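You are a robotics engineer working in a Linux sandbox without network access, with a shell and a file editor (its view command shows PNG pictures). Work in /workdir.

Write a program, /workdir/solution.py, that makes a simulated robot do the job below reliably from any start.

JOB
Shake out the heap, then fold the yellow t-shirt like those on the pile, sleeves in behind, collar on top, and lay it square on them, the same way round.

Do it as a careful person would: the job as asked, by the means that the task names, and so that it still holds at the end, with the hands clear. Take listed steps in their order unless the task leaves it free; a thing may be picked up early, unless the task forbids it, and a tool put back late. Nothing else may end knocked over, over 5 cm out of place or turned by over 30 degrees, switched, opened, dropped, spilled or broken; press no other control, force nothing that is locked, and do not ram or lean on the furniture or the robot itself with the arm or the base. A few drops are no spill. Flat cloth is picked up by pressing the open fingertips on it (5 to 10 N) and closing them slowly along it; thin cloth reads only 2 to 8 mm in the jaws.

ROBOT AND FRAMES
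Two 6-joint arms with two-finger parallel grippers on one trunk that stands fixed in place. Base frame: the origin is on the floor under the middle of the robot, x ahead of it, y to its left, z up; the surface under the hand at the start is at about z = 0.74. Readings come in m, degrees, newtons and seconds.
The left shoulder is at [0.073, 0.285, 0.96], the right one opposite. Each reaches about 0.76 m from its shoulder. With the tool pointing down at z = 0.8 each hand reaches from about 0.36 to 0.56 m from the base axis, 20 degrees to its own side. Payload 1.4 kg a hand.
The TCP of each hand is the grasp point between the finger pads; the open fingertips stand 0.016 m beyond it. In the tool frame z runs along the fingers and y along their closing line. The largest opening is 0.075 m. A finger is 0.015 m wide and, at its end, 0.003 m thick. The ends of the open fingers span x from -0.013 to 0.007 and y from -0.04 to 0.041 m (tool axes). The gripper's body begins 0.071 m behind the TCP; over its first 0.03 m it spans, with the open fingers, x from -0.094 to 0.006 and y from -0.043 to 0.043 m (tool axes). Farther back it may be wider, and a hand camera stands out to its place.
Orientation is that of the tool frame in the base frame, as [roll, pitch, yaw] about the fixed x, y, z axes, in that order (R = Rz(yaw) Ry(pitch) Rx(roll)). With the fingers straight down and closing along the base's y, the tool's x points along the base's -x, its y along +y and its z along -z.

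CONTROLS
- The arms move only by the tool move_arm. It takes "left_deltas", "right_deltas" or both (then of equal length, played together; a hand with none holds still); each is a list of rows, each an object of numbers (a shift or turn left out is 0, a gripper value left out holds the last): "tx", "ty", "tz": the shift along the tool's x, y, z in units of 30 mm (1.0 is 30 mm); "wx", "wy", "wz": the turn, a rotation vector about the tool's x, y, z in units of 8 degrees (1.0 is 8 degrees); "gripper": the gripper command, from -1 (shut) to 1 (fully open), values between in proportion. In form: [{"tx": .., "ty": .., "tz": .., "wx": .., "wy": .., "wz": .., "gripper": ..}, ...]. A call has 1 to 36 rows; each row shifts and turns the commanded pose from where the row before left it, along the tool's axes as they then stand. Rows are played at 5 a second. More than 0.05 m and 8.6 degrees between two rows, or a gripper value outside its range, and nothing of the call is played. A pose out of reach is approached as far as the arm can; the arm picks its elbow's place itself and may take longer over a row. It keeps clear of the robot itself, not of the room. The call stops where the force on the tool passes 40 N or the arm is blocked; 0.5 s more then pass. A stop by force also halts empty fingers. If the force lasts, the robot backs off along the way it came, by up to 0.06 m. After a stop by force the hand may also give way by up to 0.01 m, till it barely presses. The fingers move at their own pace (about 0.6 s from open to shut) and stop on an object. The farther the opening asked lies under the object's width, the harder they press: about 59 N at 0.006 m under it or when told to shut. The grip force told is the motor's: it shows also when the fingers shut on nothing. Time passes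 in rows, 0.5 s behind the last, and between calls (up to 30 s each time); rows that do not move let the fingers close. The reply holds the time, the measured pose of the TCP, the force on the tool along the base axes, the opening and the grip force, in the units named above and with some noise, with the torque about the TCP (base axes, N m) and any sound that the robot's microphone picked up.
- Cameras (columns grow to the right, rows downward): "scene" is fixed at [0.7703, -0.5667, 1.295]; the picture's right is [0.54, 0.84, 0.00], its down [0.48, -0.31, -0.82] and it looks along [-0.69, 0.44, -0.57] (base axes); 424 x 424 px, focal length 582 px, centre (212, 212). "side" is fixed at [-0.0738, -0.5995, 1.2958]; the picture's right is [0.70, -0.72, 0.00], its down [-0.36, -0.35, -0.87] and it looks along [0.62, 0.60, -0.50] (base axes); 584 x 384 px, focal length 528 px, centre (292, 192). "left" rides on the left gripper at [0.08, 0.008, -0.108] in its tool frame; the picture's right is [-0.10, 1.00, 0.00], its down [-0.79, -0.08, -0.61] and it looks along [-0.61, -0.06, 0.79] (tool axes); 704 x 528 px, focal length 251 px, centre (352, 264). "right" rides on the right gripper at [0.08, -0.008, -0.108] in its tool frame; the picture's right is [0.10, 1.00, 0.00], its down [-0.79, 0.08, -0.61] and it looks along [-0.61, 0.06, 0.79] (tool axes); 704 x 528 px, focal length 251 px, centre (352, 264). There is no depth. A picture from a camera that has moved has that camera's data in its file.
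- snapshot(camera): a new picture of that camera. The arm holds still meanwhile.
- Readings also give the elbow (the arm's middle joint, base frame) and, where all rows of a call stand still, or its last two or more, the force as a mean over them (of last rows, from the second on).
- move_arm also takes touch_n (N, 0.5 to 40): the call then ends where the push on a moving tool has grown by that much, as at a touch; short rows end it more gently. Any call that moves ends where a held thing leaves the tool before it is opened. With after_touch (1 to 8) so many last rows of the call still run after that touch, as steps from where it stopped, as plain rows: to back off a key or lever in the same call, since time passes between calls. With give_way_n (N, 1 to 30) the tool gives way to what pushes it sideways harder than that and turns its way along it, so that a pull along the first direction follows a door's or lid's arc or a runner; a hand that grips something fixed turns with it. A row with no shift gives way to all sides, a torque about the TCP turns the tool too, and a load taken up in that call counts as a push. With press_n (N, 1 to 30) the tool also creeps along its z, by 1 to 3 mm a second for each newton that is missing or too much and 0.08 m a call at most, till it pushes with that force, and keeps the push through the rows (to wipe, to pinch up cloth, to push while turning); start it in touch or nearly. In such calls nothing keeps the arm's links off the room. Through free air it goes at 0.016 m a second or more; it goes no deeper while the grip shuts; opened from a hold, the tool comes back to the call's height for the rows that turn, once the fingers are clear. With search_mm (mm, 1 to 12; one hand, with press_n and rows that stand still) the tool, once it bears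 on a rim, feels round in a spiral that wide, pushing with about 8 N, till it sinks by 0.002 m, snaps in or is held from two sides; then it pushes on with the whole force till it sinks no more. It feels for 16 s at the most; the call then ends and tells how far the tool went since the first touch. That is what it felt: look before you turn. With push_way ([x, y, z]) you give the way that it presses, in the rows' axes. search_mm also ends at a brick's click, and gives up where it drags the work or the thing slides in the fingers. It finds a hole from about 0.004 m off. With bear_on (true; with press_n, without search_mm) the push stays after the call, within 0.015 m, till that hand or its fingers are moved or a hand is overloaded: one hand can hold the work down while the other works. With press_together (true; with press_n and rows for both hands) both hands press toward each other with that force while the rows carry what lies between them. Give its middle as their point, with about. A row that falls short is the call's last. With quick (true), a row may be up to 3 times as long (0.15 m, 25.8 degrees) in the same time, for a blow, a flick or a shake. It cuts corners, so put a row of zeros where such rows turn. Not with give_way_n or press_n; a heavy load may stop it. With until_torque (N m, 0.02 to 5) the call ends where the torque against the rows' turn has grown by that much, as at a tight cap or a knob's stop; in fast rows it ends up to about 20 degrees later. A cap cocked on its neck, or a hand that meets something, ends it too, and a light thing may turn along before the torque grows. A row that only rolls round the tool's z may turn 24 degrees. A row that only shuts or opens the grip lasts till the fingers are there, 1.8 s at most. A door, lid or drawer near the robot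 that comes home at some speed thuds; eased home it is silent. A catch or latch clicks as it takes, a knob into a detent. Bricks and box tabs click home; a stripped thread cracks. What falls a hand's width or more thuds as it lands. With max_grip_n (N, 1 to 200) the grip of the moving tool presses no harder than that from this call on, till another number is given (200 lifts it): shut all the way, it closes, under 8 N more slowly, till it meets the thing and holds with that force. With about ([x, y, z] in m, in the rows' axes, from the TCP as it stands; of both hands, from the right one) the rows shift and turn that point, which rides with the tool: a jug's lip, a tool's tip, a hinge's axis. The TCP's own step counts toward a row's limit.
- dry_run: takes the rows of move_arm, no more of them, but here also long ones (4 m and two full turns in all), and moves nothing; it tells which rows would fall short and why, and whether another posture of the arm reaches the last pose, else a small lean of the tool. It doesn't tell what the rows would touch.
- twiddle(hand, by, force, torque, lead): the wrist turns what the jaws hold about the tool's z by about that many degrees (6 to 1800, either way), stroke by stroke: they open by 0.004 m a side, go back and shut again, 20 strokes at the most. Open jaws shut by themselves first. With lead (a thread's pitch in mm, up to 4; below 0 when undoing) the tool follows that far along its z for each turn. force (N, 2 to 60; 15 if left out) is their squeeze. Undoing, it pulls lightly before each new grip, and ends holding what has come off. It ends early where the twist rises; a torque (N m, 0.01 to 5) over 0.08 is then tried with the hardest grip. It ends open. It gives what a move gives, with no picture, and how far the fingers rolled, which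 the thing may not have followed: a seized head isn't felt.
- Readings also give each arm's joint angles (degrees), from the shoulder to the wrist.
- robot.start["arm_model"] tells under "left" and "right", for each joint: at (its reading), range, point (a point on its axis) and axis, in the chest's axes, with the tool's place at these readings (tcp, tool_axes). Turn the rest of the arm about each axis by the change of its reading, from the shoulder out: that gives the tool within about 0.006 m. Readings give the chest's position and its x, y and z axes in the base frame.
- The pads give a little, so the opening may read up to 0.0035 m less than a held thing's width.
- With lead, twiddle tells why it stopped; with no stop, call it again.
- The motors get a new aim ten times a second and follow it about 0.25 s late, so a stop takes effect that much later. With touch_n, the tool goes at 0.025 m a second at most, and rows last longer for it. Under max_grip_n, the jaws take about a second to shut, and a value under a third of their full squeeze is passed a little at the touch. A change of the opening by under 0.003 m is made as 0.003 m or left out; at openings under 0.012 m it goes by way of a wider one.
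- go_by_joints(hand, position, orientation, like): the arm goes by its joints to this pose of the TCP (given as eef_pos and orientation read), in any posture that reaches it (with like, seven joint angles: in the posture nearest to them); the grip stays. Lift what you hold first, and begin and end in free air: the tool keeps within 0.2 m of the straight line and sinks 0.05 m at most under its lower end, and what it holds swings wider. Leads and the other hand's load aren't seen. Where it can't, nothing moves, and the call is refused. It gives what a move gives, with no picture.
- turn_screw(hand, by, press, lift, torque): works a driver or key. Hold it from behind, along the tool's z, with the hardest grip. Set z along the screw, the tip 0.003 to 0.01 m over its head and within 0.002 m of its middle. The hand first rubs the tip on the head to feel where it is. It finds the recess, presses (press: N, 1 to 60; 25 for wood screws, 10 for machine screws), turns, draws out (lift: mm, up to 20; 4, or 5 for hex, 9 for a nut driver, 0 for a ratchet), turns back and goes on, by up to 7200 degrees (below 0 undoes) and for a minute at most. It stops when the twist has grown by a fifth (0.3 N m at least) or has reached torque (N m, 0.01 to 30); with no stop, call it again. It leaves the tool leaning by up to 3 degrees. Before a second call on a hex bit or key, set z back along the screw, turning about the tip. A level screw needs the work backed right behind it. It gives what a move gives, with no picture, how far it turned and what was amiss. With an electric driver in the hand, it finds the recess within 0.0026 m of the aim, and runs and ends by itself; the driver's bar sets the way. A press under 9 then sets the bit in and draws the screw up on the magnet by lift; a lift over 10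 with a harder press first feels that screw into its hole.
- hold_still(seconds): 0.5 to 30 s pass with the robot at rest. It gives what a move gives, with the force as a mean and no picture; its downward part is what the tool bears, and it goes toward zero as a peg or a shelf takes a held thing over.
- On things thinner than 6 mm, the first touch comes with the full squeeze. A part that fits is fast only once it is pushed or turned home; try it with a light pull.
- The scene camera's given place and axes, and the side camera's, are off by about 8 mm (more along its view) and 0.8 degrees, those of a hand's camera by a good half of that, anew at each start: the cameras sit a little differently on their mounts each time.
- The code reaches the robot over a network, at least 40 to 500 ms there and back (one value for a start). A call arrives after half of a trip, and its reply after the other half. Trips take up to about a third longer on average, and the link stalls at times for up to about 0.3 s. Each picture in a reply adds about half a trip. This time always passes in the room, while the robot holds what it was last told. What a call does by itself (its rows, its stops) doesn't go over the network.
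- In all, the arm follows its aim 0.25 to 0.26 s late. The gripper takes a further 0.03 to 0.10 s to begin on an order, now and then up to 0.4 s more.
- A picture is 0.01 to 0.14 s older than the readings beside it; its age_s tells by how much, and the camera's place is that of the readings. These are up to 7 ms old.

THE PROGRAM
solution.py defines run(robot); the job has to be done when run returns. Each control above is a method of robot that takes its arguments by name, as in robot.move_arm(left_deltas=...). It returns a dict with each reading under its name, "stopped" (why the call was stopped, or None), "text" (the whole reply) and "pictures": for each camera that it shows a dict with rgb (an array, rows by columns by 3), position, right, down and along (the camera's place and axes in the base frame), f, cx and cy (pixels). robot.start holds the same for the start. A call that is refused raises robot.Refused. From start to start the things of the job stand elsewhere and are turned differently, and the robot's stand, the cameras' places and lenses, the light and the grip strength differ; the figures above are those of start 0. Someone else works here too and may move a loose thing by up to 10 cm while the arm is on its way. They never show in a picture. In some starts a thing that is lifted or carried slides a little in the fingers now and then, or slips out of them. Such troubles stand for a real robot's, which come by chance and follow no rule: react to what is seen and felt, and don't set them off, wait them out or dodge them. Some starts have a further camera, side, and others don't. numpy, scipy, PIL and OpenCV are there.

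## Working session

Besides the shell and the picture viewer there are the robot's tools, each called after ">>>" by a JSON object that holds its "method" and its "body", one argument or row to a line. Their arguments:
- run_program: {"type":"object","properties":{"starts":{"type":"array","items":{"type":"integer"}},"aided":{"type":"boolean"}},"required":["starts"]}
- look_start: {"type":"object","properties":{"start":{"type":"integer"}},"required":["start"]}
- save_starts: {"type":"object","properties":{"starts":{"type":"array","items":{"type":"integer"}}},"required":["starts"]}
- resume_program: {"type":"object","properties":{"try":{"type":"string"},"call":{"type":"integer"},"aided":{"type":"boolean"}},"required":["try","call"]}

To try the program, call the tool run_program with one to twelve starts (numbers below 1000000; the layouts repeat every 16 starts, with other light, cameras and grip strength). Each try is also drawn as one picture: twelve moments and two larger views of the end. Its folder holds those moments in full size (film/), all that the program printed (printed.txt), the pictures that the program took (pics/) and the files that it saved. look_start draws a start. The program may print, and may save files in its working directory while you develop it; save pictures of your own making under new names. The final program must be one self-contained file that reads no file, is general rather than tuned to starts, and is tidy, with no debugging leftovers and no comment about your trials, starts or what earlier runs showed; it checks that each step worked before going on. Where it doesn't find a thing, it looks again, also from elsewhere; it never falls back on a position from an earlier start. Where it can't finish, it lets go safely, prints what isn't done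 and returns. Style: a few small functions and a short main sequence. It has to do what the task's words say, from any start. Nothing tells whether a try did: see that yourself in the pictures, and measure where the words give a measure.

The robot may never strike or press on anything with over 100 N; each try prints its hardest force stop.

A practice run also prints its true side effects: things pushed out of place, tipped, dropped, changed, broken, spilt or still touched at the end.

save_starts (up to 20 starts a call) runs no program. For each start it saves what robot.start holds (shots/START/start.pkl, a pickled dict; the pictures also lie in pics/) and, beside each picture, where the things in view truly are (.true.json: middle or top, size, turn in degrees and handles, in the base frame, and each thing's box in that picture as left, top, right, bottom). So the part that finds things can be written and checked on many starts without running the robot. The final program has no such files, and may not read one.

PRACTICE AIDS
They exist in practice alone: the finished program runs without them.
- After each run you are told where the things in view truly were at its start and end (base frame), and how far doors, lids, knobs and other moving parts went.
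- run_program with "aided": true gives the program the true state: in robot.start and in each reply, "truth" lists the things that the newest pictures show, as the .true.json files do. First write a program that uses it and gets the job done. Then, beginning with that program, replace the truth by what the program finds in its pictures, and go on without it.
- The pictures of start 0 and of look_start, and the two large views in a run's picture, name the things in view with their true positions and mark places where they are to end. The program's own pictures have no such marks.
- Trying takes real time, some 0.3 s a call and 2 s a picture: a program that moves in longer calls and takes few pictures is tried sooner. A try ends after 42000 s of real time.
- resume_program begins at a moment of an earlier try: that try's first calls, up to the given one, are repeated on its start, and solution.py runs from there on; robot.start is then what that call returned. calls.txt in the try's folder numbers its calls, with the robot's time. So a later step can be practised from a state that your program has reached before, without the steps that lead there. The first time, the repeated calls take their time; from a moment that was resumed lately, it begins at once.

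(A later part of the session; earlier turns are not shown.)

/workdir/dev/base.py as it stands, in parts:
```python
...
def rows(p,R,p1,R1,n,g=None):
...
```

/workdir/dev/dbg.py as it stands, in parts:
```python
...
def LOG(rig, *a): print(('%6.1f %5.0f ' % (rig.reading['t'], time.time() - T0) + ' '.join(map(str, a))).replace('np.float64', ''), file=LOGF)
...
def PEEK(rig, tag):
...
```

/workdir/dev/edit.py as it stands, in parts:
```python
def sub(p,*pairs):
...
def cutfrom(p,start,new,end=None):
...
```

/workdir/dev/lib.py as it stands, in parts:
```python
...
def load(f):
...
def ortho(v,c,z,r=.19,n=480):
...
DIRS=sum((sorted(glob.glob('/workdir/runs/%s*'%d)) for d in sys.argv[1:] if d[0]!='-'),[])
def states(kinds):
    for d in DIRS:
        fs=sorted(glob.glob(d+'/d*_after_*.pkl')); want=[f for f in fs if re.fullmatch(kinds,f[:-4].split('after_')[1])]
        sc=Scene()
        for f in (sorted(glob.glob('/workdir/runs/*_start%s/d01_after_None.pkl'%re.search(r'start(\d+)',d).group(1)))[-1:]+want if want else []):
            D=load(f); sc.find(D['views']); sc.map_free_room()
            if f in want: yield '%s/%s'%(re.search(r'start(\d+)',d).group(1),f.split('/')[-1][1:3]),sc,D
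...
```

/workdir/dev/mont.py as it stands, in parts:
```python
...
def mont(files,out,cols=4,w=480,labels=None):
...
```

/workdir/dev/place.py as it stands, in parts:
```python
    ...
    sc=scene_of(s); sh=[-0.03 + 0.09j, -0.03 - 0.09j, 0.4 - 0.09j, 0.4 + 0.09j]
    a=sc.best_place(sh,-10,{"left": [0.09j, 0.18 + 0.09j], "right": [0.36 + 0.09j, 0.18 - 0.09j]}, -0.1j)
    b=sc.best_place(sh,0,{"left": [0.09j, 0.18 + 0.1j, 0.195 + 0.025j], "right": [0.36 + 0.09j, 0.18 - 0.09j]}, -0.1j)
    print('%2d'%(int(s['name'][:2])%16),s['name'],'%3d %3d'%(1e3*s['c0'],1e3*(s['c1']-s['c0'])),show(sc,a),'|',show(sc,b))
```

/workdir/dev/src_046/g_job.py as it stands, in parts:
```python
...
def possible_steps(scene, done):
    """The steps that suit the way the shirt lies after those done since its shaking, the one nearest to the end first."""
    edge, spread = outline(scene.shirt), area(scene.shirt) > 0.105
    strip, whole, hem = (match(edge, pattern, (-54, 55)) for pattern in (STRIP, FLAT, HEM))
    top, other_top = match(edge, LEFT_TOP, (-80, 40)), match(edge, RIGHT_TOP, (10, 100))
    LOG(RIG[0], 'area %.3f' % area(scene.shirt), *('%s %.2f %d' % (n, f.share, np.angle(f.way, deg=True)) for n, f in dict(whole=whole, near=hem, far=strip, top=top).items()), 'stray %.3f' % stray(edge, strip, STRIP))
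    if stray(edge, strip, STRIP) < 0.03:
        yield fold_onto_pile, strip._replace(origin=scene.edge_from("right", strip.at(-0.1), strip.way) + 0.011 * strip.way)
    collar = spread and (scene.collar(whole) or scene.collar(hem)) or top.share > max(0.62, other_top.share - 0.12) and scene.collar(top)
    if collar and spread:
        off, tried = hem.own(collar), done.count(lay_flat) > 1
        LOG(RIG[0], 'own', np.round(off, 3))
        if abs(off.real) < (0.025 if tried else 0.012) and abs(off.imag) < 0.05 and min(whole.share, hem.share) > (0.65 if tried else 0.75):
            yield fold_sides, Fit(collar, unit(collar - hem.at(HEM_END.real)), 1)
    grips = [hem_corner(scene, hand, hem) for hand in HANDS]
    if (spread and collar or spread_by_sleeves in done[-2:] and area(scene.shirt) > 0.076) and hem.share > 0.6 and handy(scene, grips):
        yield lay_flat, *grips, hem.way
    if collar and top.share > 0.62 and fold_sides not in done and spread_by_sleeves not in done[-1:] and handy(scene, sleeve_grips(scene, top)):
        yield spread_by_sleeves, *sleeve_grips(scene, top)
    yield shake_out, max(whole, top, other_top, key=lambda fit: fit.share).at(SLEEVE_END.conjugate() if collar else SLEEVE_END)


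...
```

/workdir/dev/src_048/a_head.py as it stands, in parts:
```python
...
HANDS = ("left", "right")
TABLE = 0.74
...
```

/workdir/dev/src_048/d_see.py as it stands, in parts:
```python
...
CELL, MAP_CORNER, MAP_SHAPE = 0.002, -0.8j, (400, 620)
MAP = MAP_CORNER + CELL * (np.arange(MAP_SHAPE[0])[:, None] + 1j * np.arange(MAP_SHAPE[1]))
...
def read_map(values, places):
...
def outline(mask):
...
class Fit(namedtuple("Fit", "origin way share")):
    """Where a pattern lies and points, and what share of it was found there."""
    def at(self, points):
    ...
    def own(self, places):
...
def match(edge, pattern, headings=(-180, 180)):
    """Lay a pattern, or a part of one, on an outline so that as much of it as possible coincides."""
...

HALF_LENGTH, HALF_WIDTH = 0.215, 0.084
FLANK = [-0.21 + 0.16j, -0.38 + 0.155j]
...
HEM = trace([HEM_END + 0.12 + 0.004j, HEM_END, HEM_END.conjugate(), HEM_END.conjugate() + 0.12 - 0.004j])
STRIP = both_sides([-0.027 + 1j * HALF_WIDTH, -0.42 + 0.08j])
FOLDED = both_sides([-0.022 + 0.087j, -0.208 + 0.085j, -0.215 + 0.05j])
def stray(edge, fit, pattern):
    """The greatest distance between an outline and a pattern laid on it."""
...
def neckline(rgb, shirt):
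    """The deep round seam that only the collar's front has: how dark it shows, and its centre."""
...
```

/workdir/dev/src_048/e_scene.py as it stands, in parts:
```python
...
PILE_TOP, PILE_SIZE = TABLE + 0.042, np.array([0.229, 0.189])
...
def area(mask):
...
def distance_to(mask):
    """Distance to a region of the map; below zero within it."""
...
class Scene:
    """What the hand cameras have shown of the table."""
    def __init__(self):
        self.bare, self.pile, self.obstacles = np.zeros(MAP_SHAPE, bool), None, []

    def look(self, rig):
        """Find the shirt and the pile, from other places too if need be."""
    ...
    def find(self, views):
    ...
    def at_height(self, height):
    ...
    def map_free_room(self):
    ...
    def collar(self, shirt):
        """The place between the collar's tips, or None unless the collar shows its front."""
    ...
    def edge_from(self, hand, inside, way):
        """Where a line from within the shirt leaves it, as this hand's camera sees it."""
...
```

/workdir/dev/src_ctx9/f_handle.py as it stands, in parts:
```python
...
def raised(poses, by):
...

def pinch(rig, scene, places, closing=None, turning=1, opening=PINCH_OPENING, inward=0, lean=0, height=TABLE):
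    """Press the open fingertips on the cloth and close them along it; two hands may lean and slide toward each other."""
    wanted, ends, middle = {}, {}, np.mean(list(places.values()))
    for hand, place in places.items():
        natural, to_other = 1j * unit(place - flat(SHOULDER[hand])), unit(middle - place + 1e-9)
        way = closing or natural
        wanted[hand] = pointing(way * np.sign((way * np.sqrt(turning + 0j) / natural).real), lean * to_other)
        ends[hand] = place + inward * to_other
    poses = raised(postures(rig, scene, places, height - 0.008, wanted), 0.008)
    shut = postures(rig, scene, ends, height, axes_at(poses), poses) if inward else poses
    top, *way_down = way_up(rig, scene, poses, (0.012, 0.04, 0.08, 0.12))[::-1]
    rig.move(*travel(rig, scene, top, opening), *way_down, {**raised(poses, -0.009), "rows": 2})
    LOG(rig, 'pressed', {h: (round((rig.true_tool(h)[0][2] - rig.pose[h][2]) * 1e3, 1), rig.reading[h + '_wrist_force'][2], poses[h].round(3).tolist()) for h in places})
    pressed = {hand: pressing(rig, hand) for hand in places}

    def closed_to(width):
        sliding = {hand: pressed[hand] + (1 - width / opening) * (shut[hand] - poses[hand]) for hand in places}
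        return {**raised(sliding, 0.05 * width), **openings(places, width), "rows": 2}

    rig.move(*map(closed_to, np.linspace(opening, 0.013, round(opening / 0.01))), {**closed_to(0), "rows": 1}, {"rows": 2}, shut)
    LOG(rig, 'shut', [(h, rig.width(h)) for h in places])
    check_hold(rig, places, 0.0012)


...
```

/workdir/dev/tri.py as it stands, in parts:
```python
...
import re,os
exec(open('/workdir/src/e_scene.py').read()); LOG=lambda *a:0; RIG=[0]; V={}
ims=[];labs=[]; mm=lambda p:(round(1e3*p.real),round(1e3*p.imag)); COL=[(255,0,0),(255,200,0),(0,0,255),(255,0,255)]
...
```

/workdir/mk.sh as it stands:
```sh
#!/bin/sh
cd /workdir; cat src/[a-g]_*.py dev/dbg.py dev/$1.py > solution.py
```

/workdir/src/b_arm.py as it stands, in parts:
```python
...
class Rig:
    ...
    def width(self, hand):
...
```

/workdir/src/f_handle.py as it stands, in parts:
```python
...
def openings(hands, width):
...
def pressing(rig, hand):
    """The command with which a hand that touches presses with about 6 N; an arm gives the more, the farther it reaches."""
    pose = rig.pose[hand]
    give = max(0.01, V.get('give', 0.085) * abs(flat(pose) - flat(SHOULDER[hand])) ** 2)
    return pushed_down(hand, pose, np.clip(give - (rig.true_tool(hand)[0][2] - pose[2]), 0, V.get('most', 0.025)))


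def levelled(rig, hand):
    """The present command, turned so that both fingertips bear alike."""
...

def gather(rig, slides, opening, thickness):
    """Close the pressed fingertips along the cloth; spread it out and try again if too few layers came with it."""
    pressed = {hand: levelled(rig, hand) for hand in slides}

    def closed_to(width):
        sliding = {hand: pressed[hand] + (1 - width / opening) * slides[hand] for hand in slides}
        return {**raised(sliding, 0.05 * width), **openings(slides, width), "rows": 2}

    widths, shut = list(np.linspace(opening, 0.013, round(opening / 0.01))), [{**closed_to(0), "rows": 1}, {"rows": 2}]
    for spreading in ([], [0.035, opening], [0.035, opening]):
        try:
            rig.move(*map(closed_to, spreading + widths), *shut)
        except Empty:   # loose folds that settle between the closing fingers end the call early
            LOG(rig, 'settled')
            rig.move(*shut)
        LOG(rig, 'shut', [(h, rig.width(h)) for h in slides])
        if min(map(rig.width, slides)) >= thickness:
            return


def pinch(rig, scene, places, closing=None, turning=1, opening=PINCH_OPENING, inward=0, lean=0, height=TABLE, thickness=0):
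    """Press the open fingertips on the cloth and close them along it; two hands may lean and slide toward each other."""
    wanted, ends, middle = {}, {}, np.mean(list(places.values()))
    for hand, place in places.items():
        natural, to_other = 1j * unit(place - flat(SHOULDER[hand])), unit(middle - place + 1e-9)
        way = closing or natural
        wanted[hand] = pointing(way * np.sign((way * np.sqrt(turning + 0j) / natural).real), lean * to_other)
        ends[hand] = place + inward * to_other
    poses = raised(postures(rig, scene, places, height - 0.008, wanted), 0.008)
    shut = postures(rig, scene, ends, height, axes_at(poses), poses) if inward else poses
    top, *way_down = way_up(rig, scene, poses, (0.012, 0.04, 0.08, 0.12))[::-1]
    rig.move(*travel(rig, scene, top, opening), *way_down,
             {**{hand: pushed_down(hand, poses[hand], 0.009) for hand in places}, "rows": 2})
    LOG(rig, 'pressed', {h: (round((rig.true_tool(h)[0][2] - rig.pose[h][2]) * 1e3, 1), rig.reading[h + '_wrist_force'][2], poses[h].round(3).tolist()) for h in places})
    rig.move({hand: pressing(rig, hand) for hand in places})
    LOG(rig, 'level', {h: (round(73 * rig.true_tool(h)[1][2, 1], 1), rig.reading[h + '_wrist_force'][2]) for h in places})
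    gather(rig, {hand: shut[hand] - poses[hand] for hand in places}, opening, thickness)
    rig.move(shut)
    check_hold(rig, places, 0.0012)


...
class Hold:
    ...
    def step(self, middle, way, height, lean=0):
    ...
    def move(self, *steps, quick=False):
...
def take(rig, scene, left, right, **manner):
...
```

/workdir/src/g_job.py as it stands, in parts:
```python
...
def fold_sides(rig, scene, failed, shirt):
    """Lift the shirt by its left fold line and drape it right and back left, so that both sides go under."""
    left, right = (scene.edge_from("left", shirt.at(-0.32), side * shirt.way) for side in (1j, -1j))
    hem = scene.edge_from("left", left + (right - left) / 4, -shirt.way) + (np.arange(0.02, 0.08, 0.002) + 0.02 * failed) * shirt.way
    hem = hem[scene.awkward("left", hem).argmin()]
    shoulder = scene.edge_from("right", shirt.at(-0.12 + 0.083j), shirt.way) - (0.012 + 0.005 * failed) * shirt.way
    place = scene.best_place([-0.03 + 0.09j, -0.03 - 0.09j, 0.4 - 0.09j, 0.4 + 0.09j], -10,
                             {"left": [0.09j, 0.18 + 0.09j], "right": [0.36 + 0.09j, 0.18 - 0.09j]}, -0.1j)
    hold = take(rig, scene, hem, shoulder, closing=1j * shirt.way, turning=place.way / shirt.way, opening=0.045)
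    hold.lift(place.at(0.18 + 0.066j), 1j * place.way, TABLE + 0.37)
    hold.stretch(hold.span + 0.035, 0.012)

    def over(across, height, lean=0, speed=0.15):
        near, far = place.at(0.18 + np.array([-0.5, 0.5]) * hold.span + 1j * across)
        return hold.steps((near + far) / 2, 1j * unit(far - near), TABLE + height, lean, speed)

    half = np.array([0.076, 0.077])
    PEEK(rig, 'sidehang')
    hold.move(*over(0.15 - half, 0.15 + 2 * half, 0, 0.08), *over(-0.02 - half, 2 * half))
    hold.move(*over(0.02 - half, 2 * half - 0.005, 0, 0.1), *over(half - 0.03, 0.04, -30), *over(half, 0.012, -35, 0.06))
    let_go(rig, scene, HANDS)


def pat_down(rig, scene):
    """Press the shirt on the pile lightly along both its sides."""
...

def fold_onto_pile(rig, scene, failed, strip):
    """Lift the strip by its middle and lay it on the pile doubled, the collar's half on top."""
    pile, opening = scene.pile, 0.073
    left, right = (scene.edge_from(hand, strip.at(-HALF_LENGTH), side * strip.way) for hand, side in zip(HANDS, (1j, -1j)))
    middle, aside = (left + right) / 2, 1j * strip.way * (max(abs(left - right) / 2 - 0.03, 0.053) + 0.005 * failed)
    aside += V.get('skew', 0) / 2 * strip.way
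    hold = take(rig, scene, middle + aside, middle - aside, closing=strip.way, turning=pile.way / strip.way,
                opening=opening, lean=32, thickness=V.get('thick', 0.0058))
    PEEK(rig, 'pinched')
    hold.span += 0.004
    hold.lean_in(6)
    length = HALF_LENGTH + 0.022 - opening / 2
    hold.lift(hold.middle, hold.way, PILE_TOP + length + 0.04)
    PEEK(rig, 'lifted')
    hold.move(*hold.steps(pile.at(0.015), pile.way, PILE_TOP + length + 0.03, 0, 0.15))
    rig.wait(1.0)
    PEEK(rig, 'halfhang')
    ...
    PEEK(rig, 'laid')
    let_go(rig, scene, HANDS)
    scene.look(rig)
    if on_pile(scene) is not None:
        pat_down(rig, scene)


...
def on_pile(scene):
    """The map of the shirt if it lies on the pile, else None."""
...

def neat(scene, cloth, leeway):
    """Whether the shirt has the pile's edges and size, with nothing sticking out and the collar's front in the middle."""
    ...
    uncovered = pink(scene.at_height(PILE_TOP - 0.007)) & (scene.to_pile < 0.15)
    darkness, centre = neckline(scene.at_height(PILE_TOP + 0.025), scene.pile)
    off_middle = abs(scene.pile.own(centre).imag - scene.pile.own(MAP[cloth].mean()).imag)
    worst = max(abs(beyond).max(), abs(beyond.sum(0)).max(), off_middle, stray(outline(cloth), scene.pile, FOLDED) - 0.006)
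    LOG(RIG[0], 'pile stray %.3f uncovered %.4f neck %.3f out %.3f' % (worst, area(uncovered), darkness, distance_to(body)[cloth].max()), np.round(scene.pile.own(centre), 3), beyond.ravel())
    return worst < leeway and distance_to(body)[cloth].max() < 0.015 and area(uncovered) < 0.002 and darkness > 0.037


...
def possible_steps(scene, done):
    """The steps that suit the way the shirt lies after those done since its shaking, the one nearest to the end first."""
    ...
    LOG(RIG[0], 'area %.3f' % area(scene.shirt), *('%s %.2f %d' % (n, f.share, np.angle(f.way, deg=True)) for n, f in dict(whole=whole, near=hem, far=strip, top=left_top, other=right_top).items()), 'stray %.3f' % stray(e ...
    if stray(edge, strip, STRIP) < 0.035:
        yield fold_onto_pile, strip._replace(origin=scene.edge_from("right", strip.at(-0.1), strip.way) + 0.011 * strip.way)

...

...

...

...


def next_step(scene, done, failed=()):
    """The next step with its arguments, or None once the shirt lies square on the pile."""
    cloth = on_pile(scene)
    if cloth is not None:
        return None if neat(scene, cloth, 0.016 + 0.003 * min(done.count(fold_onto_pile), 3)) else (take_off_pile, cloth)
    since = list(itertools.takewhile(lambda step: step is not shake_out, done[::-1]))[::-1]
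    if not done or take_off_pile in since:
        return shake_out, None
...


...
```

View /workdir/dev/m1.png

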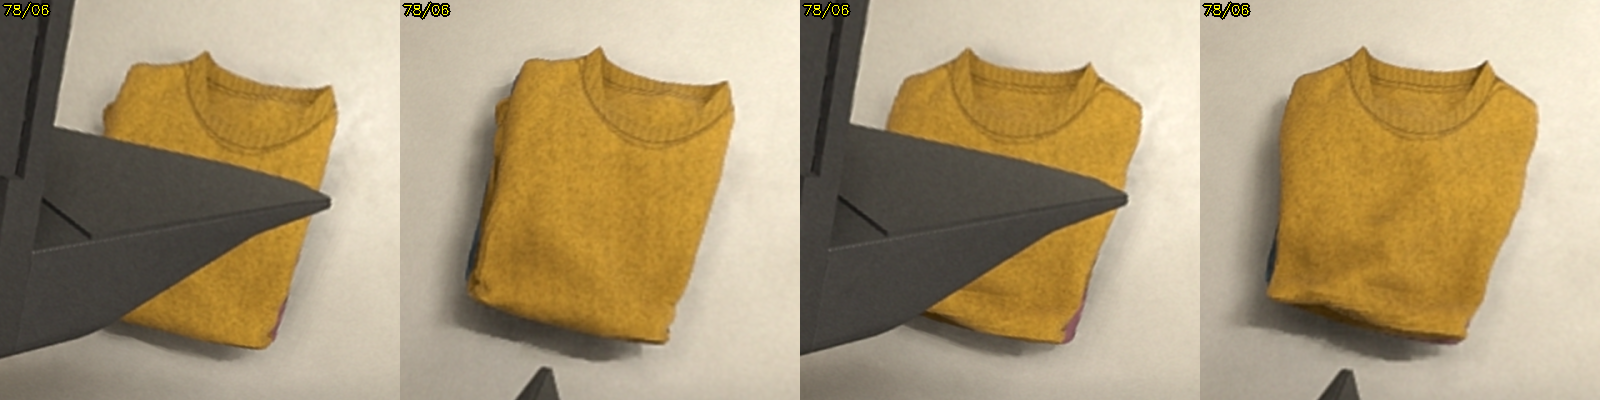

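```bash
cd /workdir/dev; cat > rej.py <<'E'
from lib import *
ims=[];labs=[]
def pic(sc,D,r=.3):
    c=MAP[sc.shirt].mean(); n=480; im=ortho(D['views'][1],[c.real,c.imag],.745,r)
    X,Y=np.meshgrid(np.linspace(c.real+r,c.real-r,n),np.linspace(c.imag+r,c.imag-r,n),indexing='ij'); im[abs(read_map(sc.to_things,X+1j*Y))<.002]=(0,0,255); return im
for d in DIRS:
    fs=sorted(glob.glob(d+'/d*_after_*.pkl')); kinds=[f[:-4].split('after_')[1] for f in fs]
    want=[i for i in range(len(fs)-1) if kinds[i].startswith('sides') and not kinds[i+1].startswith('pile')]
    if not want: continue
    sc=Scene()
    for i,f in enumerate(fs[:max(want)+1]):
        D=load(f); sc.find(D['views']); sc.map_free_room()
        if i in want or i+1 in want:
            e=outline(sc.shirt); st=match(e,STRIP,(-54,55)); ims.append(pic(sc,D)); labs.append(d[-2:]+'/%02d '%(i+1)+kinds[i]+' %d'%(1e3*stray(e,st,STRIP)))
mont(ims,'m1.png',4,420,labs)
E
python3 rej.py 046 047 048
```

```text
(no output)
```

View /workdir/dev/m1.png

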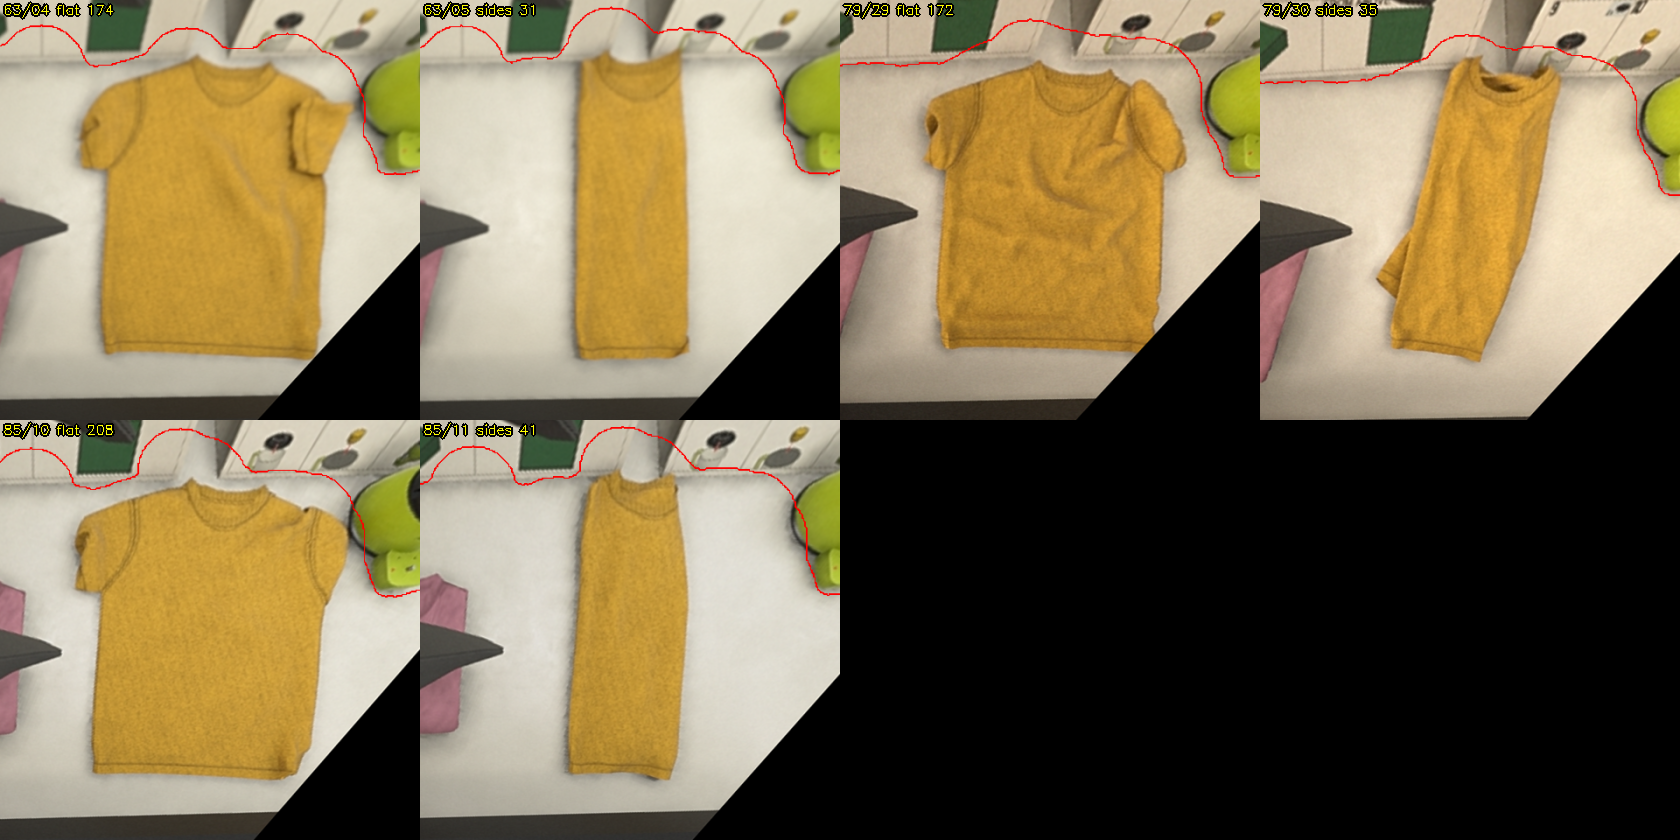

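```bash
cd /workdir/dev; cat > t10.py <<'E'
from lib import *
ims=[];labs=[]
for name,sc,D in states('sides'):
    e=outline(sc.shirt); st=match(e,STRIP,(-54,55)); d=abs(e[0][:,None]-st.at(STRIP[0])); col=sc.collar(st)
    o2=sc.edge_from("right", st.at(-0.1), st.way) + 0.011 * st.way
    print(name,'share %.2f missing %2d at %s  extra %2d at %s'%(st.share,1e3*d.min(0).max(),np.round(STRIP[0][d.min(0).argmax()],2),1e3*d.min(1).max(),np.round(st.own(e[0][d.min(1).argmax()]),2)),'collar',col and np.round(1e3*st.own(col)),'origin %d'%(1e3*st.own(o2).real),'hem %d'%(1e3*st.own(sc.edge_from('left',st.at(-.3),-st.way)).real))
    if max(d.min(0).max(),d.min(1).max())>.0245:
        im=sc.maps[0][0][...,::-1].copy()
        for P,c in ((e[0],(0,0,255)),(st.at(STRIP[0]),(255,0,0))):
            for p in (P-MAP_CORNER)/CELL: im[int(p.real),int(p.imag)]=c
        ims.append(cv2.resize(im[360:70:-1,380:180:-1].copy(),None,fx=2,fy=2)); labs.append(name)
mont(ims,'m1.png',7,280,labs)
E
python3 t10.py 046 047 048
```

```text
52/06 share 0.91 missing 13 at (-0.02+0.07j)  extra 14 at (-0.01+0.08j) collar (3-3j) origin 2 hem -421
53/21 share 0.76 missing 25 at (-0.03-0.08j)  extra 23 at (-0.04-0.06j) collar (12-13j) origin 10 hem -422
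54/06 share 0.78 missing 19 at (-0.03-0.08j)  extra 16 at (-0.04-0.07j) collar (-0+5j) origin 0 hem -426
55/07 share 0.91 missing 18 at (-0.03-0.08j)  extra 17 at (-0.04-0.07j) collar (-1+5j) origin 0 hem -420
56/18 share 0.86 missing 19 at (-0.04-0.08j)  extra 20 at (-0.04-0.06j) collar (-1-0j) origin 0 hem -422
60/09 share 0.91 missing 17 at (-0.03-0.08j)  extra 15 at (-0.04-0.07j) collar (7-5j) origin 6 hem -423
63/06 share 0.67 missing 31 at (-0.03+0.08j)  extra 28 at (-0.05+0.06j) collar (9-31j) origin 15 hem -427
64/10 share 0.91 missing 12 at (-0.03-0.08j)  extra 14 at -0.07j collar (5-8j) origin 3 hem -421
65/21 share 0.87 missing 19 at (-0.42-0.08j)  extra 14 at (-0.4-0.07j) collar (3-1j) origin 2 hem -425
66/06 share 0.92 missing 12 at (-0.03-0.08j)  extra 11 at (-0.05-0.07j) collar (4-10j) origin 5 hem -419
67/07 share 0.88 missing 14 at (-0.01+0.03j)  extra 15 at (0.01+0.03j) collar (11-2j) origin 12 hem -419
69/18 share 0.78 missing 31 at (-0.03-0.08j)  extra 28 at (-0.04-0.05j) collar (2-8j) origin 4 hem -422
70/06 share 0.93 missing 12 at (-0.01-0.06j)  extra 14 at (-0-0.07j) collar (4-1j) origin 4 hem -420
71/07 share 0.88 missing 18 at (-0.03-0.08j)  extra 17 at (-0.04-0.07j) collar (7-9j) origin 6 hem -424
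72/20 share 0.91 missing 14 at (-0.03-0.08j)  extra 12 at (-0.04-0.07j) collar (5+5j) origin 4 hem -421
73/09 share 0.85 missing 17 at (-0.03-0.08j)  extra 17 at (-0.04-0.07j) collar (3+1j) origin 2 hem -425
74/15 share 0.88 missing 17 at (-0.01+0.06j)  extra 21 at 0.08j collar (11+1j) origin 11 hem -421
75/06 share 0.83 missing 21 at (-0.03-0.08j)  extra 21 at (-0.04-0.06j) collar (8+2j) origin 8 hem -425
76/05 share 0.78 missing 25 at (-0.42-0.08j)  extra 22 at (-0.4-0.06j) collar (9+0j) origin 8 hem -423
76/15 share 0.81 missing 19 at (-0-0.04j)  extra 23 at (0.02-0.05j) collar (12+4j) origin 12 hem -423
77/07 share 0.91 missing 12 at (-0.03-0.08j)  extra 11 at (0.01-0.05j) collar (5+2j) origin 4 hem -423
78/05 share 0.88 missing 17 at (-0.03-0.08j)  extra 17 at (-0.04-0.07j) collar (3-6j) origin 3 hem -420
78/14 share 0.84 missing 23 at (-0.03-0.08j)  extra 22 at (-0.04-0.06j) collar (8+6j) origin 6 hem -422
79/14 share 0.87 missing 17 at (-0.42+0.08j)  extra 26 at (0.01-0.08j) collar (15-19j) origin 14 hem -422
79/30 share 0.69 missing 35 at (-0.42-0.08j)  extra 32 at (-0.33+0.11j) collar (6+1j) origin 6 hem -421
79/34 share 0.72 missing 20 at (-0.03+0.08j)  extra 22 at (0.02-0.06j) collar (16-18j) origin 13 hem -424
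80/08 share 0.89 missing 18 at (-0.03-0.08j)  extra 17 at (-0.04-0.07j) collar (4+3j) origin 4 hem -420
81/05 share 0.93 missing 11 at (-0.01-0.06j)  extra 11 at (-0-0.07j) collar (3+2j) origin 3 hem -421
82/08 share 0.85 missing 16 at (-0.42+0.08j)  extra 15 at (-0.04-0.07j) collar (1-7j) origin 0 hem -418
83/10 share 0.84 missing 17 at (-0.42-0.08j)  extra 14 at (-0.4-0.07j) collar (2+10j) origin 1 hem -418
84/06 share 0.91 missing 21 at (-0.03-0.08j)  extra 19 at (-0.04-0.06j) collar (-0+5j) origin 0 hem -417
85/11 share 0.72 missing 41 at (-0.03-0.08j)  extra 37 at (-0.05-0.05j) collar (4+2j) origin 3 hem -422
85/16 share 0.86 missing 25 at (-0.03-0.08j)  extra 22 at (-0.04-0.06j) collar (5-2j) origin 5 hem -422
85/26 share 0.85 missing 21 at (-0.03-0.08j)  extra 21 at (0.01-0.02j) collar (13-1j) origin 13 hem -421
86/06 share 0.93 missing 12 at (-0.01-0.06j)  extra 12 at (-0-0.07j) collar (7-9j) origin 6 hem -420
87/06 share 0.91 missing 10 at (-0.01-0.06j)  extra 16 at (-0-0.07j) collar (2-18j) origin 3 hem -420
```

View /workdir/dev/m1.png

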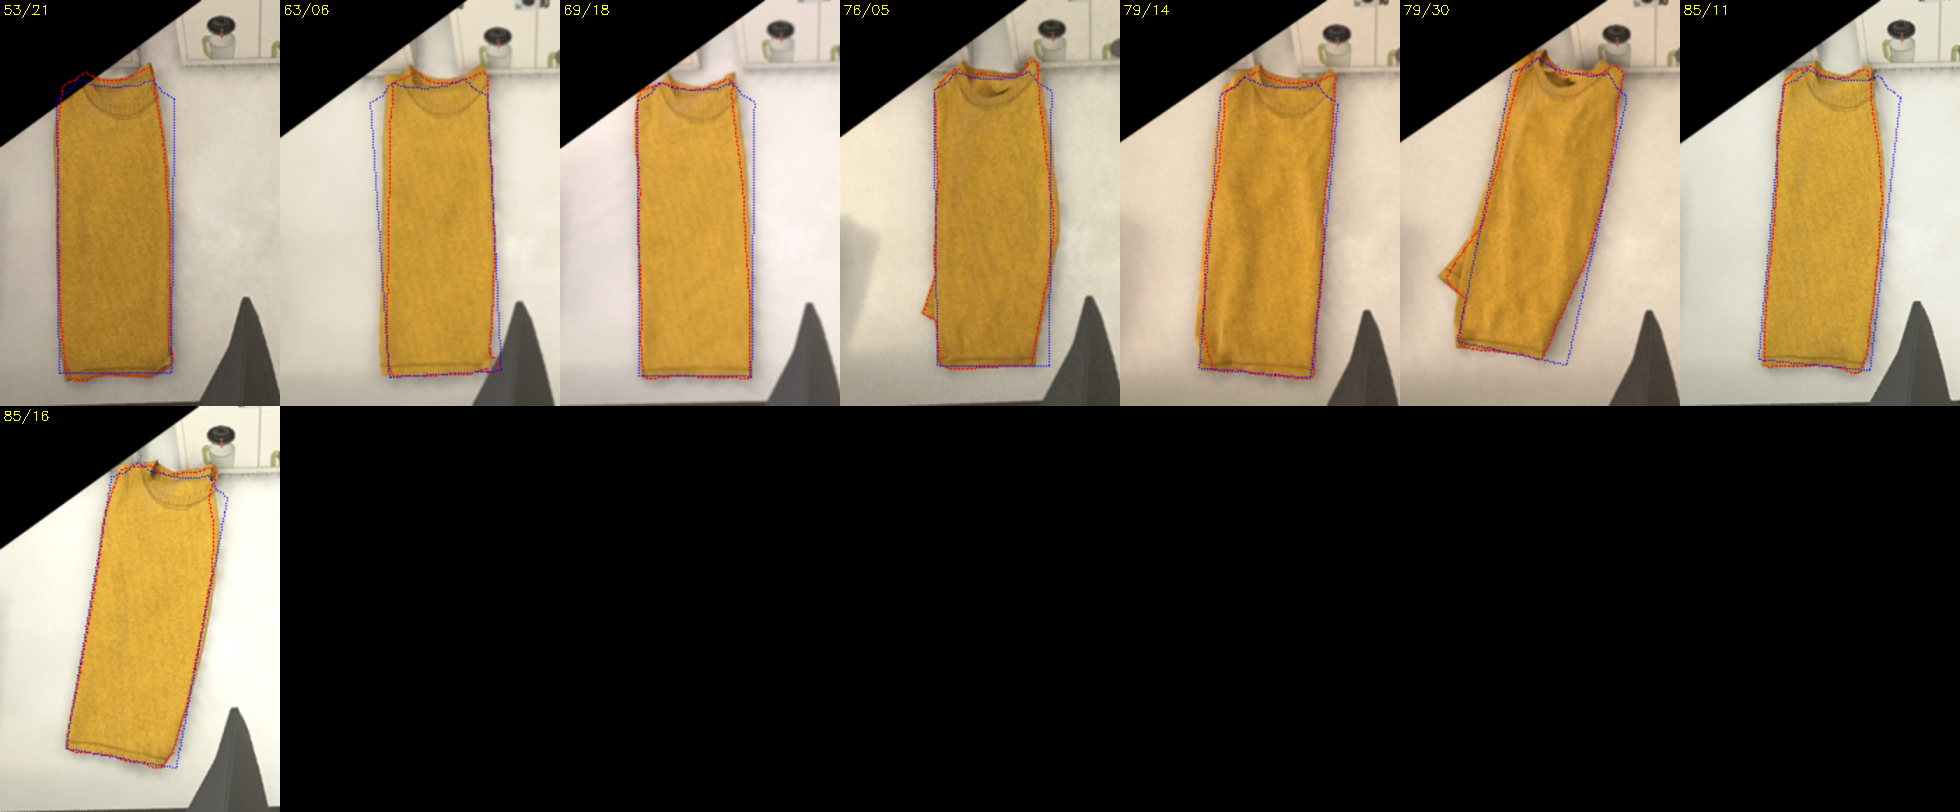

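```bash
cd /workdir; grep -n "HALF_WIDTH" src/*; python3 - <<'E'
exec(open('dev/edit.py').read())
cutfrom('src/f_handle.py','def gather(','''def gather(rig, slides, opening):
    """Close the pressed fingertips slowly along the cloth."""
    pressed = {hand: levelled(rig, hand) for hand in slides}

    def closed_to(width):
        sliding = {hand: pressed[hand] + (1 - width / opening) * slides[hand] for hand in slides}
        return {**raised(sliding, 0.05 * width), **openings(slides, width), "rows": 2}

    shut = {**closed_to(0), "rows": 1}, {"rows": 2}
    try:
        rig.move(*map(closed_to, np.linspace(opening, 0.013, round(opening / 0.01))), *shut)
    except Empty:   # loose folds that settle between the closing fingers can end the call early
        LOG(rig, 'settled')
        rig.move(*shut)
    LOG(rig, 'shut', [(h, rig.width(h)) for h in slides])


''','def pinch(')
sub('src/f_handle.py',", height=TABLE, thickness=0):",", height=TABLE):","opening, thickness)\n","opening)\n","V.get('give', 0.085)","0.085","V.get('most', 0.025)","0.025")
sub('src/d_see.py',"HALF_LENGTH, HALF_WIDTH = 0.215, 0.084","HALF_LENGTH = 0.215","[-0.027 + 1j * HALF_WIDTH, -0.42 + 0.08j]","[-0.022 + 0.076j, -0.423 + 0.078j]")
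sub('src/e_scene.py',"        self.bare, self.pile, self.obstacles = np.zeros(MAP_SHAPE, bool), None, []\n","        self.bare, self.pile, self.obstacles = np.zeros(MAP_SHAPE, bool), None, []\n        self.collar_drift = -0.007   # how far to the left the collar is expected to swing in the last fold\n")
sub('src/g_job.py',"0.4 + 0.09j], -10,","0.4 + 0.09j], 0,",
'{"left": [0.09j, 0.18 + 0.09j], "right"','{"left": [0.09j, 0.18 + 0.09j, 0.19 + 0.05j], "right"')
cutfrom('src/g_job.py','def fold_onto_pile(','''def middle_grips(scene, strip, wider):
    """Places near both edges of the strip's middle, set askew so that its collar will hang midway below them."""
    left, right = (scene.edge_from(hand, strip.at(-HALF_LENGTH), side * strip.way) for hand, side in zip(HANDS, (1j, -1j)))
    middle = (left + right) / 2
    collar = ((scene.collar(strip) or strip.origin) - middle) / strip.way
    skew = -0.1 * collar.imag - 0.2 * scene.collar_drift
    LOG(RIG[0], 'collar', collar, 'skew', 2 * skew)
    aside = strip.way * (skew + 1j * (max(abs(left - right) / 2 - 0.03, 0.053) + wider))
    return middle + aside, middle - aside


def fold_onto_pile(rig, scene, failed, strip):
    """Lift the strip by its middle and lay it on the pile doubled, the collar's half on top."""
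    pile, opening = scene.pile, 0.073
    hold = take(rig, scene, *middle_grips(scene, strip, 0.005 * failed), closing=strip.way, turning=pile.way / strip.way,
                opening=opening, lean=32)
''',"    PEEK(rig, 'pinched')")
sub('src/g_job.py',"""    if on_pile(scene) is not None:
        pat_down(rig, scene)
""","""    cloth = on_pile(scene)
    if cloth is not None:
        scene.collar_drift += 0.7 * (collar_offset(scene, cloth) or 0)
        pat_down(rig, scene)
""",
'''def neat(scene, cloth, leeway):''','''def collar_offset(scene, cloth):
    """How far left of the folded shirt's middle its collar lies, or None unless the collar shows its front."""
    darkness, centre = neckline(scene.at_height(PILE_TOP + 0.025), scene.pile)
    LOG(RIG[0], 'neck %.3f' % darkness, np.round(scene.pile.own(centre), 3))
    if darkness > 0.037:
        return ((centre - MAP[cloth].mean()) / scene.pile.way).imag


def neat(scene, cloth, leeway):''',
"""    darkness, centre = neckline(scene.at_height(PILE_TOP + 0.025), scene.pile)
    off_middle = abs(scene.pile.own(centre).imag - scene.pile.own(MAP[cloth].mean()).imag)
    worst = max(abs(beyond).max(), abs(beyond.sum(0)).max(), off_middle, stray""","""    collar = collar_offset(scene, cloth)
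    worst = max(abs(beyond).max(), abs(beyond.sum(0)).max(), abs(collar or 0), stray""",
"""neck %.3f out %.3f' % (worst, area(uncovered), darkness, distance_to(body)[cloth].max()), np.round(scene.pile.own(centre), 3), beyond""","""out %.3f' % (worst, area(uncovered), distance_to(body)[cloth].max()), collar, beyond""",
"    return worst < leeway and distance_to(body)[cloth].max() < 0.015 and area(uncovered) < 0.002 and darkness > 0.037","    return collar is not None and worst < leeway and distance_to(body)[cloth].max() < 0.015 and area(uncovered) < 0.002")
E
grep -n "V\.get" src/*; cd dev; sed -i 's/"left": \[0.09j, 0.18 + 0.1j, 0.195 + 0.025j\]/"left": [0.09j, 0.18 + 0.09j, 0.19 + 0.05j]/' place.py; python3 place.py | sed 's/^\(.\{9\}\).*|/\1/'; python3 t10.py 046 047 048 | cut -c1-100
```

```text
src/d_see.py:139:HALF_LENGTH, HALF_WIDTH = 0.215, 0.084
src/d_see.py:145:STRIP = both_sides([-0.027 + 1j * HALF_WIDTH, -0.42 + 0.08j])
 0 64/10    0 (0.42,-0.20) r 0.571 leaf  56 pile  59
 0 80/08    0 (0.44,-0.20) r 0.583 leaf  30 pile  57
 1 65/21    0 (0.42,-0.19) r 0.563 leaf  15 pile 137
 1 81/05    0 (0.42,-0.13) r 0.518 leaf  10 pile  79
 2 66/06    0 (0.42,-0.24) r 0.603 leaf  18 pile  48
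 2 82/08    0 (0.42,-0.25) r 0.611 leaf  20 pile  52
 3 67/07    0 (0.42,-0.20) r 0.571 leaf  27 pile  79
 3 83/10    0 (0.42,-0.20) r 0.571 leaf  48 pile  73
 4 52/06    0 (0.42,-0.22) r 0.587 leaf  29 pile  47
 4 84/06    0 (0.42,-0.22) r 0.587 leaf  30 pile  47
 5 53/21    0 (0.42,-0.22) r 0.587 leaf  12 pile 122
 5 69/18    0 (0.42,-0.24) r 0.603 leaf  16 pile 142
 5 85/16    0 (0.42,-0.24) r 0.603 leaf   8 pile 142
 5 85/26    0 (0.42,-0.24) r 0.603 leaf   8 pile 142
 6 54/06    0 (0.42,-0.20) r 0.571 leaf  29 pile  97
 6 70/06    0 (0.42,-0.20) r 0.571 leaf  32 pile  97
 6 86/06    0 (0.42,-0.20) r 0.571 leaf  20 pile  99
 7 55/07    0 (0.42,-0.23) r 0.595 leaf  10 pile 131
 7 71/07    0 (0.42,-0.24) r 0.603 leaf  -8 pile 141
 7 87/06    0 (0.42,-0.21) r 0.579 leaf  -5 pile 112
 8 56/18    0 (0.42,-0.20) r 0.571 leaf  10 pile  85
 8 72/20    0 (0.42,-0.24) r 0.603 leaf  11 pile 127
 9 73/09    0 (0.42,-0.21) r 0.579 leaf  14 pile 161
10 74/15    0 (0.42,-0.20) r 0.571 leaf  22 pile  97
11 75/06    0 (0.42,-0.21) r 0.579 leaf  31 pile  98
12 60/09    0 (0.42,-0.23) r 0.595 leaf  12 pile 119
12 76/05    0 (0.42,-0.25) r 0.611 leaf  14 pile 137
12 76/15    0 (0.42,-0.23) r 0.595 leaf  16 pile 117
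13 77/07    0 (0.42,-0.20) r 0.571 leaf  27 pile 196
14 78/05    0 (0.42,-0.22) r 0.587 leaf  34 pile  46
14 78/14    0 (0.42,-0.22) r 0.587 leaf  34 pile  45
15 79/14    0 (0.42,-0.25) r 0.611 leaf   8 pile 146
15 79/34    0 (0.42,-0.24) r 0.603 leaf  11 pile 137
52/06 share 0.73 missing 15 at (-0.04+0.08j)  extra 15 at (-0.04+0.09j) collar 2j origin 0 hem -422
53/21 share 0.89 missing 15 at (-0.01+0.03j)  extra 16 at (0.01+0.03j) collar (11-21j) origin 9 hem 
54/06 share 0.93 missing 14 at (-0.02-0.08j)  extra 13 at (-0.03-0.06j) collar 6j origin 1 hem -427
55/07 share 0.86 missing 12 at (-0.18-0.08j)  extra 12 at (-0.18-0.09j) collar (-2+3j) origin -2 hem
56/18 share 0.93 missing 11 at (-0.04-0.08j)  extra 12 at (-0.41-0.09j) collar (-2-2j) origin -1 hem
60/09 share 0.91 missing  9 at (-0.02-0.08j)  extra 13 at (0.01-0.06j) collar (4-10j) origin 5 hem -
63/06 share 0.91 missing 13 at (-0.01+0.03j)  extra 14 at (0.01+0.03j) collar (8-13j) origin 8 hem -
64/10 share 0.89 missing 10 at (-0.01-0.06j)  extra 15 at -0.07j collar (3-10j) origin 3 hem -423
65/21 share 0.93 missing 15 at (-0.42-0.08j)  extra 11 at (-0.41-0.07j) collar (1+1j) origin 0 hem -
66/06 share 0.97 missing  9 at (-0.01-0.06j)  extra 11 at -0.07j collar (2-12j) origin 4 hem -420
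67/07 share 0.89 missing 12 at (-0.01+0.03j)  extra 13 at (0.01+0.03j) collar (7-4j) origin 8 hem -4
69/18 share 0.93 missing 14 at (-0.03-0.08j)  extra 13 at (-0.04-0.06j) collar (1-19j) origin 3 hem 
70/06 share 0.96 missing 11 at (-0.01-0.06j)  extra 13 at (-0-0.07j) collar (2-1j) origin 1 hem -422
71/07 share 0.97 missing  8 at (-0.01-0.06j)  extra  9 at (-0-0.07j) collar (5-13j) origin 6 hem -42
72/20 share 0.74 missing 17 at (-0.4+0.08j)  extra 17 at (-0.42+0.1j) collar (3+4j) origin 3 hem -42
73/09 share 0.90 missing 13 at (-0.4-0.08j)  extra 16 at (-0.41-0.09j) collar (1-4j) origin 1 hem -4
74/15 share 0.82 missing 14 at (-0.01+0.06j)  extra 16 at 0.07j collar (7-4j) origin 8 hem -425
75/06 share 0.96 missing  9 at (-0.41-0.08j)  extra 10 at (-0.4-0.07j) collar (6-5j) origin 6 hem -4
76/05 share 0.82 missing 18 at (-0.42-0.08j)  extra 17 at (-0.35+0.09j) collar (6-3j) origin 8 hem -
76/15 share 0.93 missing 13 at (-0-0.05j)  extra 19 at (0.02-0.06j) collar (10-4j) origin 7 hem -425
77/07 share 0.89 missing  9 at (-0.41+0.08j)  extra 10 at (0.01-0.06j) collar (3-2j) origin 4 hem -4
78/05 share 0.93 missing 10 at (-0.42-0.08j)  extra 15 at (0.01-0.07j) collar (2-10j) origin 2 hem -
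78/14 share 0.96 missing  8 at (-0.03-0.08j)  extra  9 at -0.06j collar (6-2j) origin 4 hem -425
79/14 share 0.88 missing 15 at (-0.01-0.06j)  extra 24 at (0.01-0.08j) collar (13-19j) origin 13 hem
79/30 share 0.77 missing 30 at (-0.42-0.08j)  extra 34 at (-0.34+0.11j) collar (4+3j) origin 1 hem -
79/34 share 0.89 missing 14 at (-0.01-0.03j)  extra 17 at (0.02-0.05j) collar (11-8j) origin 8 hem -
80/08 share 0.92 missing  9 at (-0.23-0.08j)  extra  9 at (-0.23-0.09j) collar (1-3j) origin 0 hem -
81/05 share 0.92 missing 10 at (-0.01-0.06j)  extra 11 at (-0.01-0.07j) collar (1+1j) origin 0 hem -
82/08 share 0.94 missing 11 at (-0.42+0.08j)  extra  9 at (-0.41+0.07j) collar (-1-14j) origin -1 he
83/10 share 0.92 missing 14 at (-0.42-0.08j)  extra 12 at (-0.41-0.07j) collar (-1+9j) origin 0 hem 
84/06 share 0.84 missing 14 at (-0.02-0.08j)  extra 12 at (-0.03-0.06j) collar (-3+1j) origin -1 hem
85/11 share 0.86 missing 23 at (-0.03-0.08j)  extra 23 at (-0.04-0.05j) collar (2-12j) origin 5 hem 
85/16 share 0.90 missing 15 at (-0.03-0.08j)  extra 15 at (-0.03-0.06j) collar (2-5j) origin 3 hem -
85/26 share 0.86 missing 15 at (-0.01-0.03j)  extra 15 at (0.01-0.03j) collar (10-9j) origin 8 hem -
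86/06 share 0.97 missing 10 at (-0.01-0.06j)  extra 11 at (-0-0.07j) collar (5-10j) origin 3 hem -42
87/06 share 0.88 missing 12 at (-0.4-0.08j)  extra 13 at (-0-0.07j) collar (-1-15j) origin 1 hem -42
```

```bash
cd /workdir; python3 - <<'E'
exec(open('dev/edit.py').read())
sub('src/g_job.py',"if stray(edge, strip, STRIP) < 0.035:","if stray(edge, strip, STRIP) < 0.03:")
E
cd dev; cat > t11.py <<'E'
from t6 import *
S={s['name']:s for s in pickle.load(open('strips.pkl','rb'))}; rows=[]
for name,sc,D in states('sides'):
    if name not in S: continue
    s=S[name]; old=Fit(*s['strip']); step=next(possible_steps(sc,[fold_sides])); assert step[0] is fold_onto_pile
    l,r=middle_grips(sc,step[1],0); d=(l-r)/old.way; c1=-.022 if name=='78/05' else s['c1']
    col=((sc.collar(step[1]) or step[1].origin)-(l+r)/2)/old.way
    rep=name in '76/05 79/14 79/34 85/16 85/26 74/15'
    print(name,'c0 %3d c1 %3d delta %4.1f -> %3d'%(1e3*col.imag,1e3*c1,1e3*d.real,1e3*(c1+.25*d.real/d.imag)),'way %d'%np.angle(old.way,deg=1),'re'*rep)
    if not rep: rows.append((col.imag,c1,c1+.25*d.real/d.imag,np.angle(old.way,deg=1)))
R=np.array(rows)
for M in (R,R[R[:,3]>-8]): print(len(M),(1e3*M.mean(0)).round(1)[:3],(1e3*M.std(0)).round(1)[:3],np.polyfit(M[:,0],M[:,1],1))
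E
python3 t11.py 046 047 048
```

```text
52/06 c0   0 c1  -3 delta  3.2 ->   2 way -4 
53/21 c0 -13 c1   0 delta  3.2 ->   7 way 0 
54/06 c0   5 c1   2 delta  1.7 ->   6 way -4 
55/07 c0   5 c1   0 delta  1.4 ->   3 way 0 
56/18 c0   0 c1   4 delta  2.4 ->   9 way 0 
60/09 c0  -4 c1  -6 delta  2.7 ->   0 way 0 
64/10 c0  -7 c1 -23 delta  3.7 -> -15 way -9 
65/21 c0   0 c1  -5 delta  3.4 ->   2 way 0 
66/06 c0 -12 c1 -15 delta  4.9 ->  -3 way -5 
67/07 c0   0 c1   4 delta  2.0 ->   8 way -8 
69/18 c0 -11 c1  -6 delta  3.2 ->   1 way 0 
70/06 c0   2 c1  -3 delta  2.5 ->   2 way -4 
71/07 c0  -9 c1   0 delta  4.1 ->   9 way 0 
72/20 c0   4 c1   7 delta -0.2 ->   7 way 0 
73/09 c0   1 c1  -3 delta  2.0 ->   1 way -1 
74/15 c0   0 c1 -22 delta  1.2 -> -20 way -10 re
75/06 c0   1 c1 -14 delta  1.0 -> -12 way -10 
76/05 c0   4 c1 -39 delta  2.0 -> -35 way 0 re
76/15 c0   4 c1 -25 delta  0.3 -> -24 way -12 
77/07 c0   1 c1  -3 delta  1.6 ->   0 way -4 
78/05 c0  -6 c1 -22 delta  3.4 -> -13 way -9 
78/14 c0   4 c1 -14 delta  0.4 -> -14 way -12 
79/14 c0 -20 c1 -37 delta  6.6 -> -22 way -5 re
79/34 c0 -15 c1 -56 delta  8.1 -> -36 way -10 re
80/08 c0   3 c1 -10 delta  1.3 ->  -7 way -11 
81/05 c0   3 c1  -6 delta  1.9 ->  -2 way 0 
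82/08 c0  -7 c1  -3 delta  2.8 ->   3 way -6 
83/10 c0  10 c1   7 delta  0.6 ->   8 way -11 
84/06 c0   5 c1   0 delta  0.8 ->   1 way -11 
85/16 c0  -7 c1 -28 delta  4.1 -> -19 way -10 re
85/26 c0  -1 c1 -18 delta  1.5 -> -15 way -10 re
86/06 c0  -6 c1 -13 delta  4.1 ->  -4 way -5 
87/06 c0 -19 c1 -11 delta  7.2 ->   3 way -3 
27 [-1.6 -6.4 -0.8] [7.2 8.9 8.7] [ 0.39362934 -0.00573999]
18 [-3.3 -3.9  2.7] [7.4 5.8 4. ] [ 0.44266855 -0.00244602]
```

```bash
cd /workdir; printf 'dict(steps=2)\n' > dev/queue.txt; ./mk.sh exp11
```

```text
(no output)
```

>>> {"method": "resume_program", "body": {
  "try": "048_start78",
  "call": 95,
  "aided": true
}}

```text
start 78: the program ran to its end; ended at 334 s after 38 calls; force stops 0; side effects: none; picture: runs/056_start78/film.png
truly, at the start (base frame, m): yellow t-shirt middle [0.366, -0.355, 0.772], its own corners (two of the hem, then the upper outer ends) [[0.37, -0.434, 0.741], [0.362, -0.362, 0.741], [0.464, -0.305, 0.741], [0.289, -0.41, 0.741]], the middle of its top edge [0.388, -0.271, 0.745], 21% lying open; folded pink t-shirt middle [0.361, 0.026, 0.771], turned -105.0 degrees; folded blue t-shirt middle [0.371, 0.026, 0.75], turned -107.0 degrees
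truly, at the end (base frame, m): yellow t-shirt middle [0.353, 0.033, 0.797], its own corners (two of the hem, then the upper outer ends) [[0.436, 0.043, 0.801], [0.428, -0.019, 0.789], [0.4, 0.048, 0.792], [0.387, -0.023, 0.799]], the middle of its top edge [0.453, -0.012, 0.783], 25% lying open; folded pink t-shirt middle [0.363, 0.03, 0.771], turned -107.0 degrees; folded blue t-shirt middle [0.371, 0.028, 0.75], turned -108.0 degrees
```

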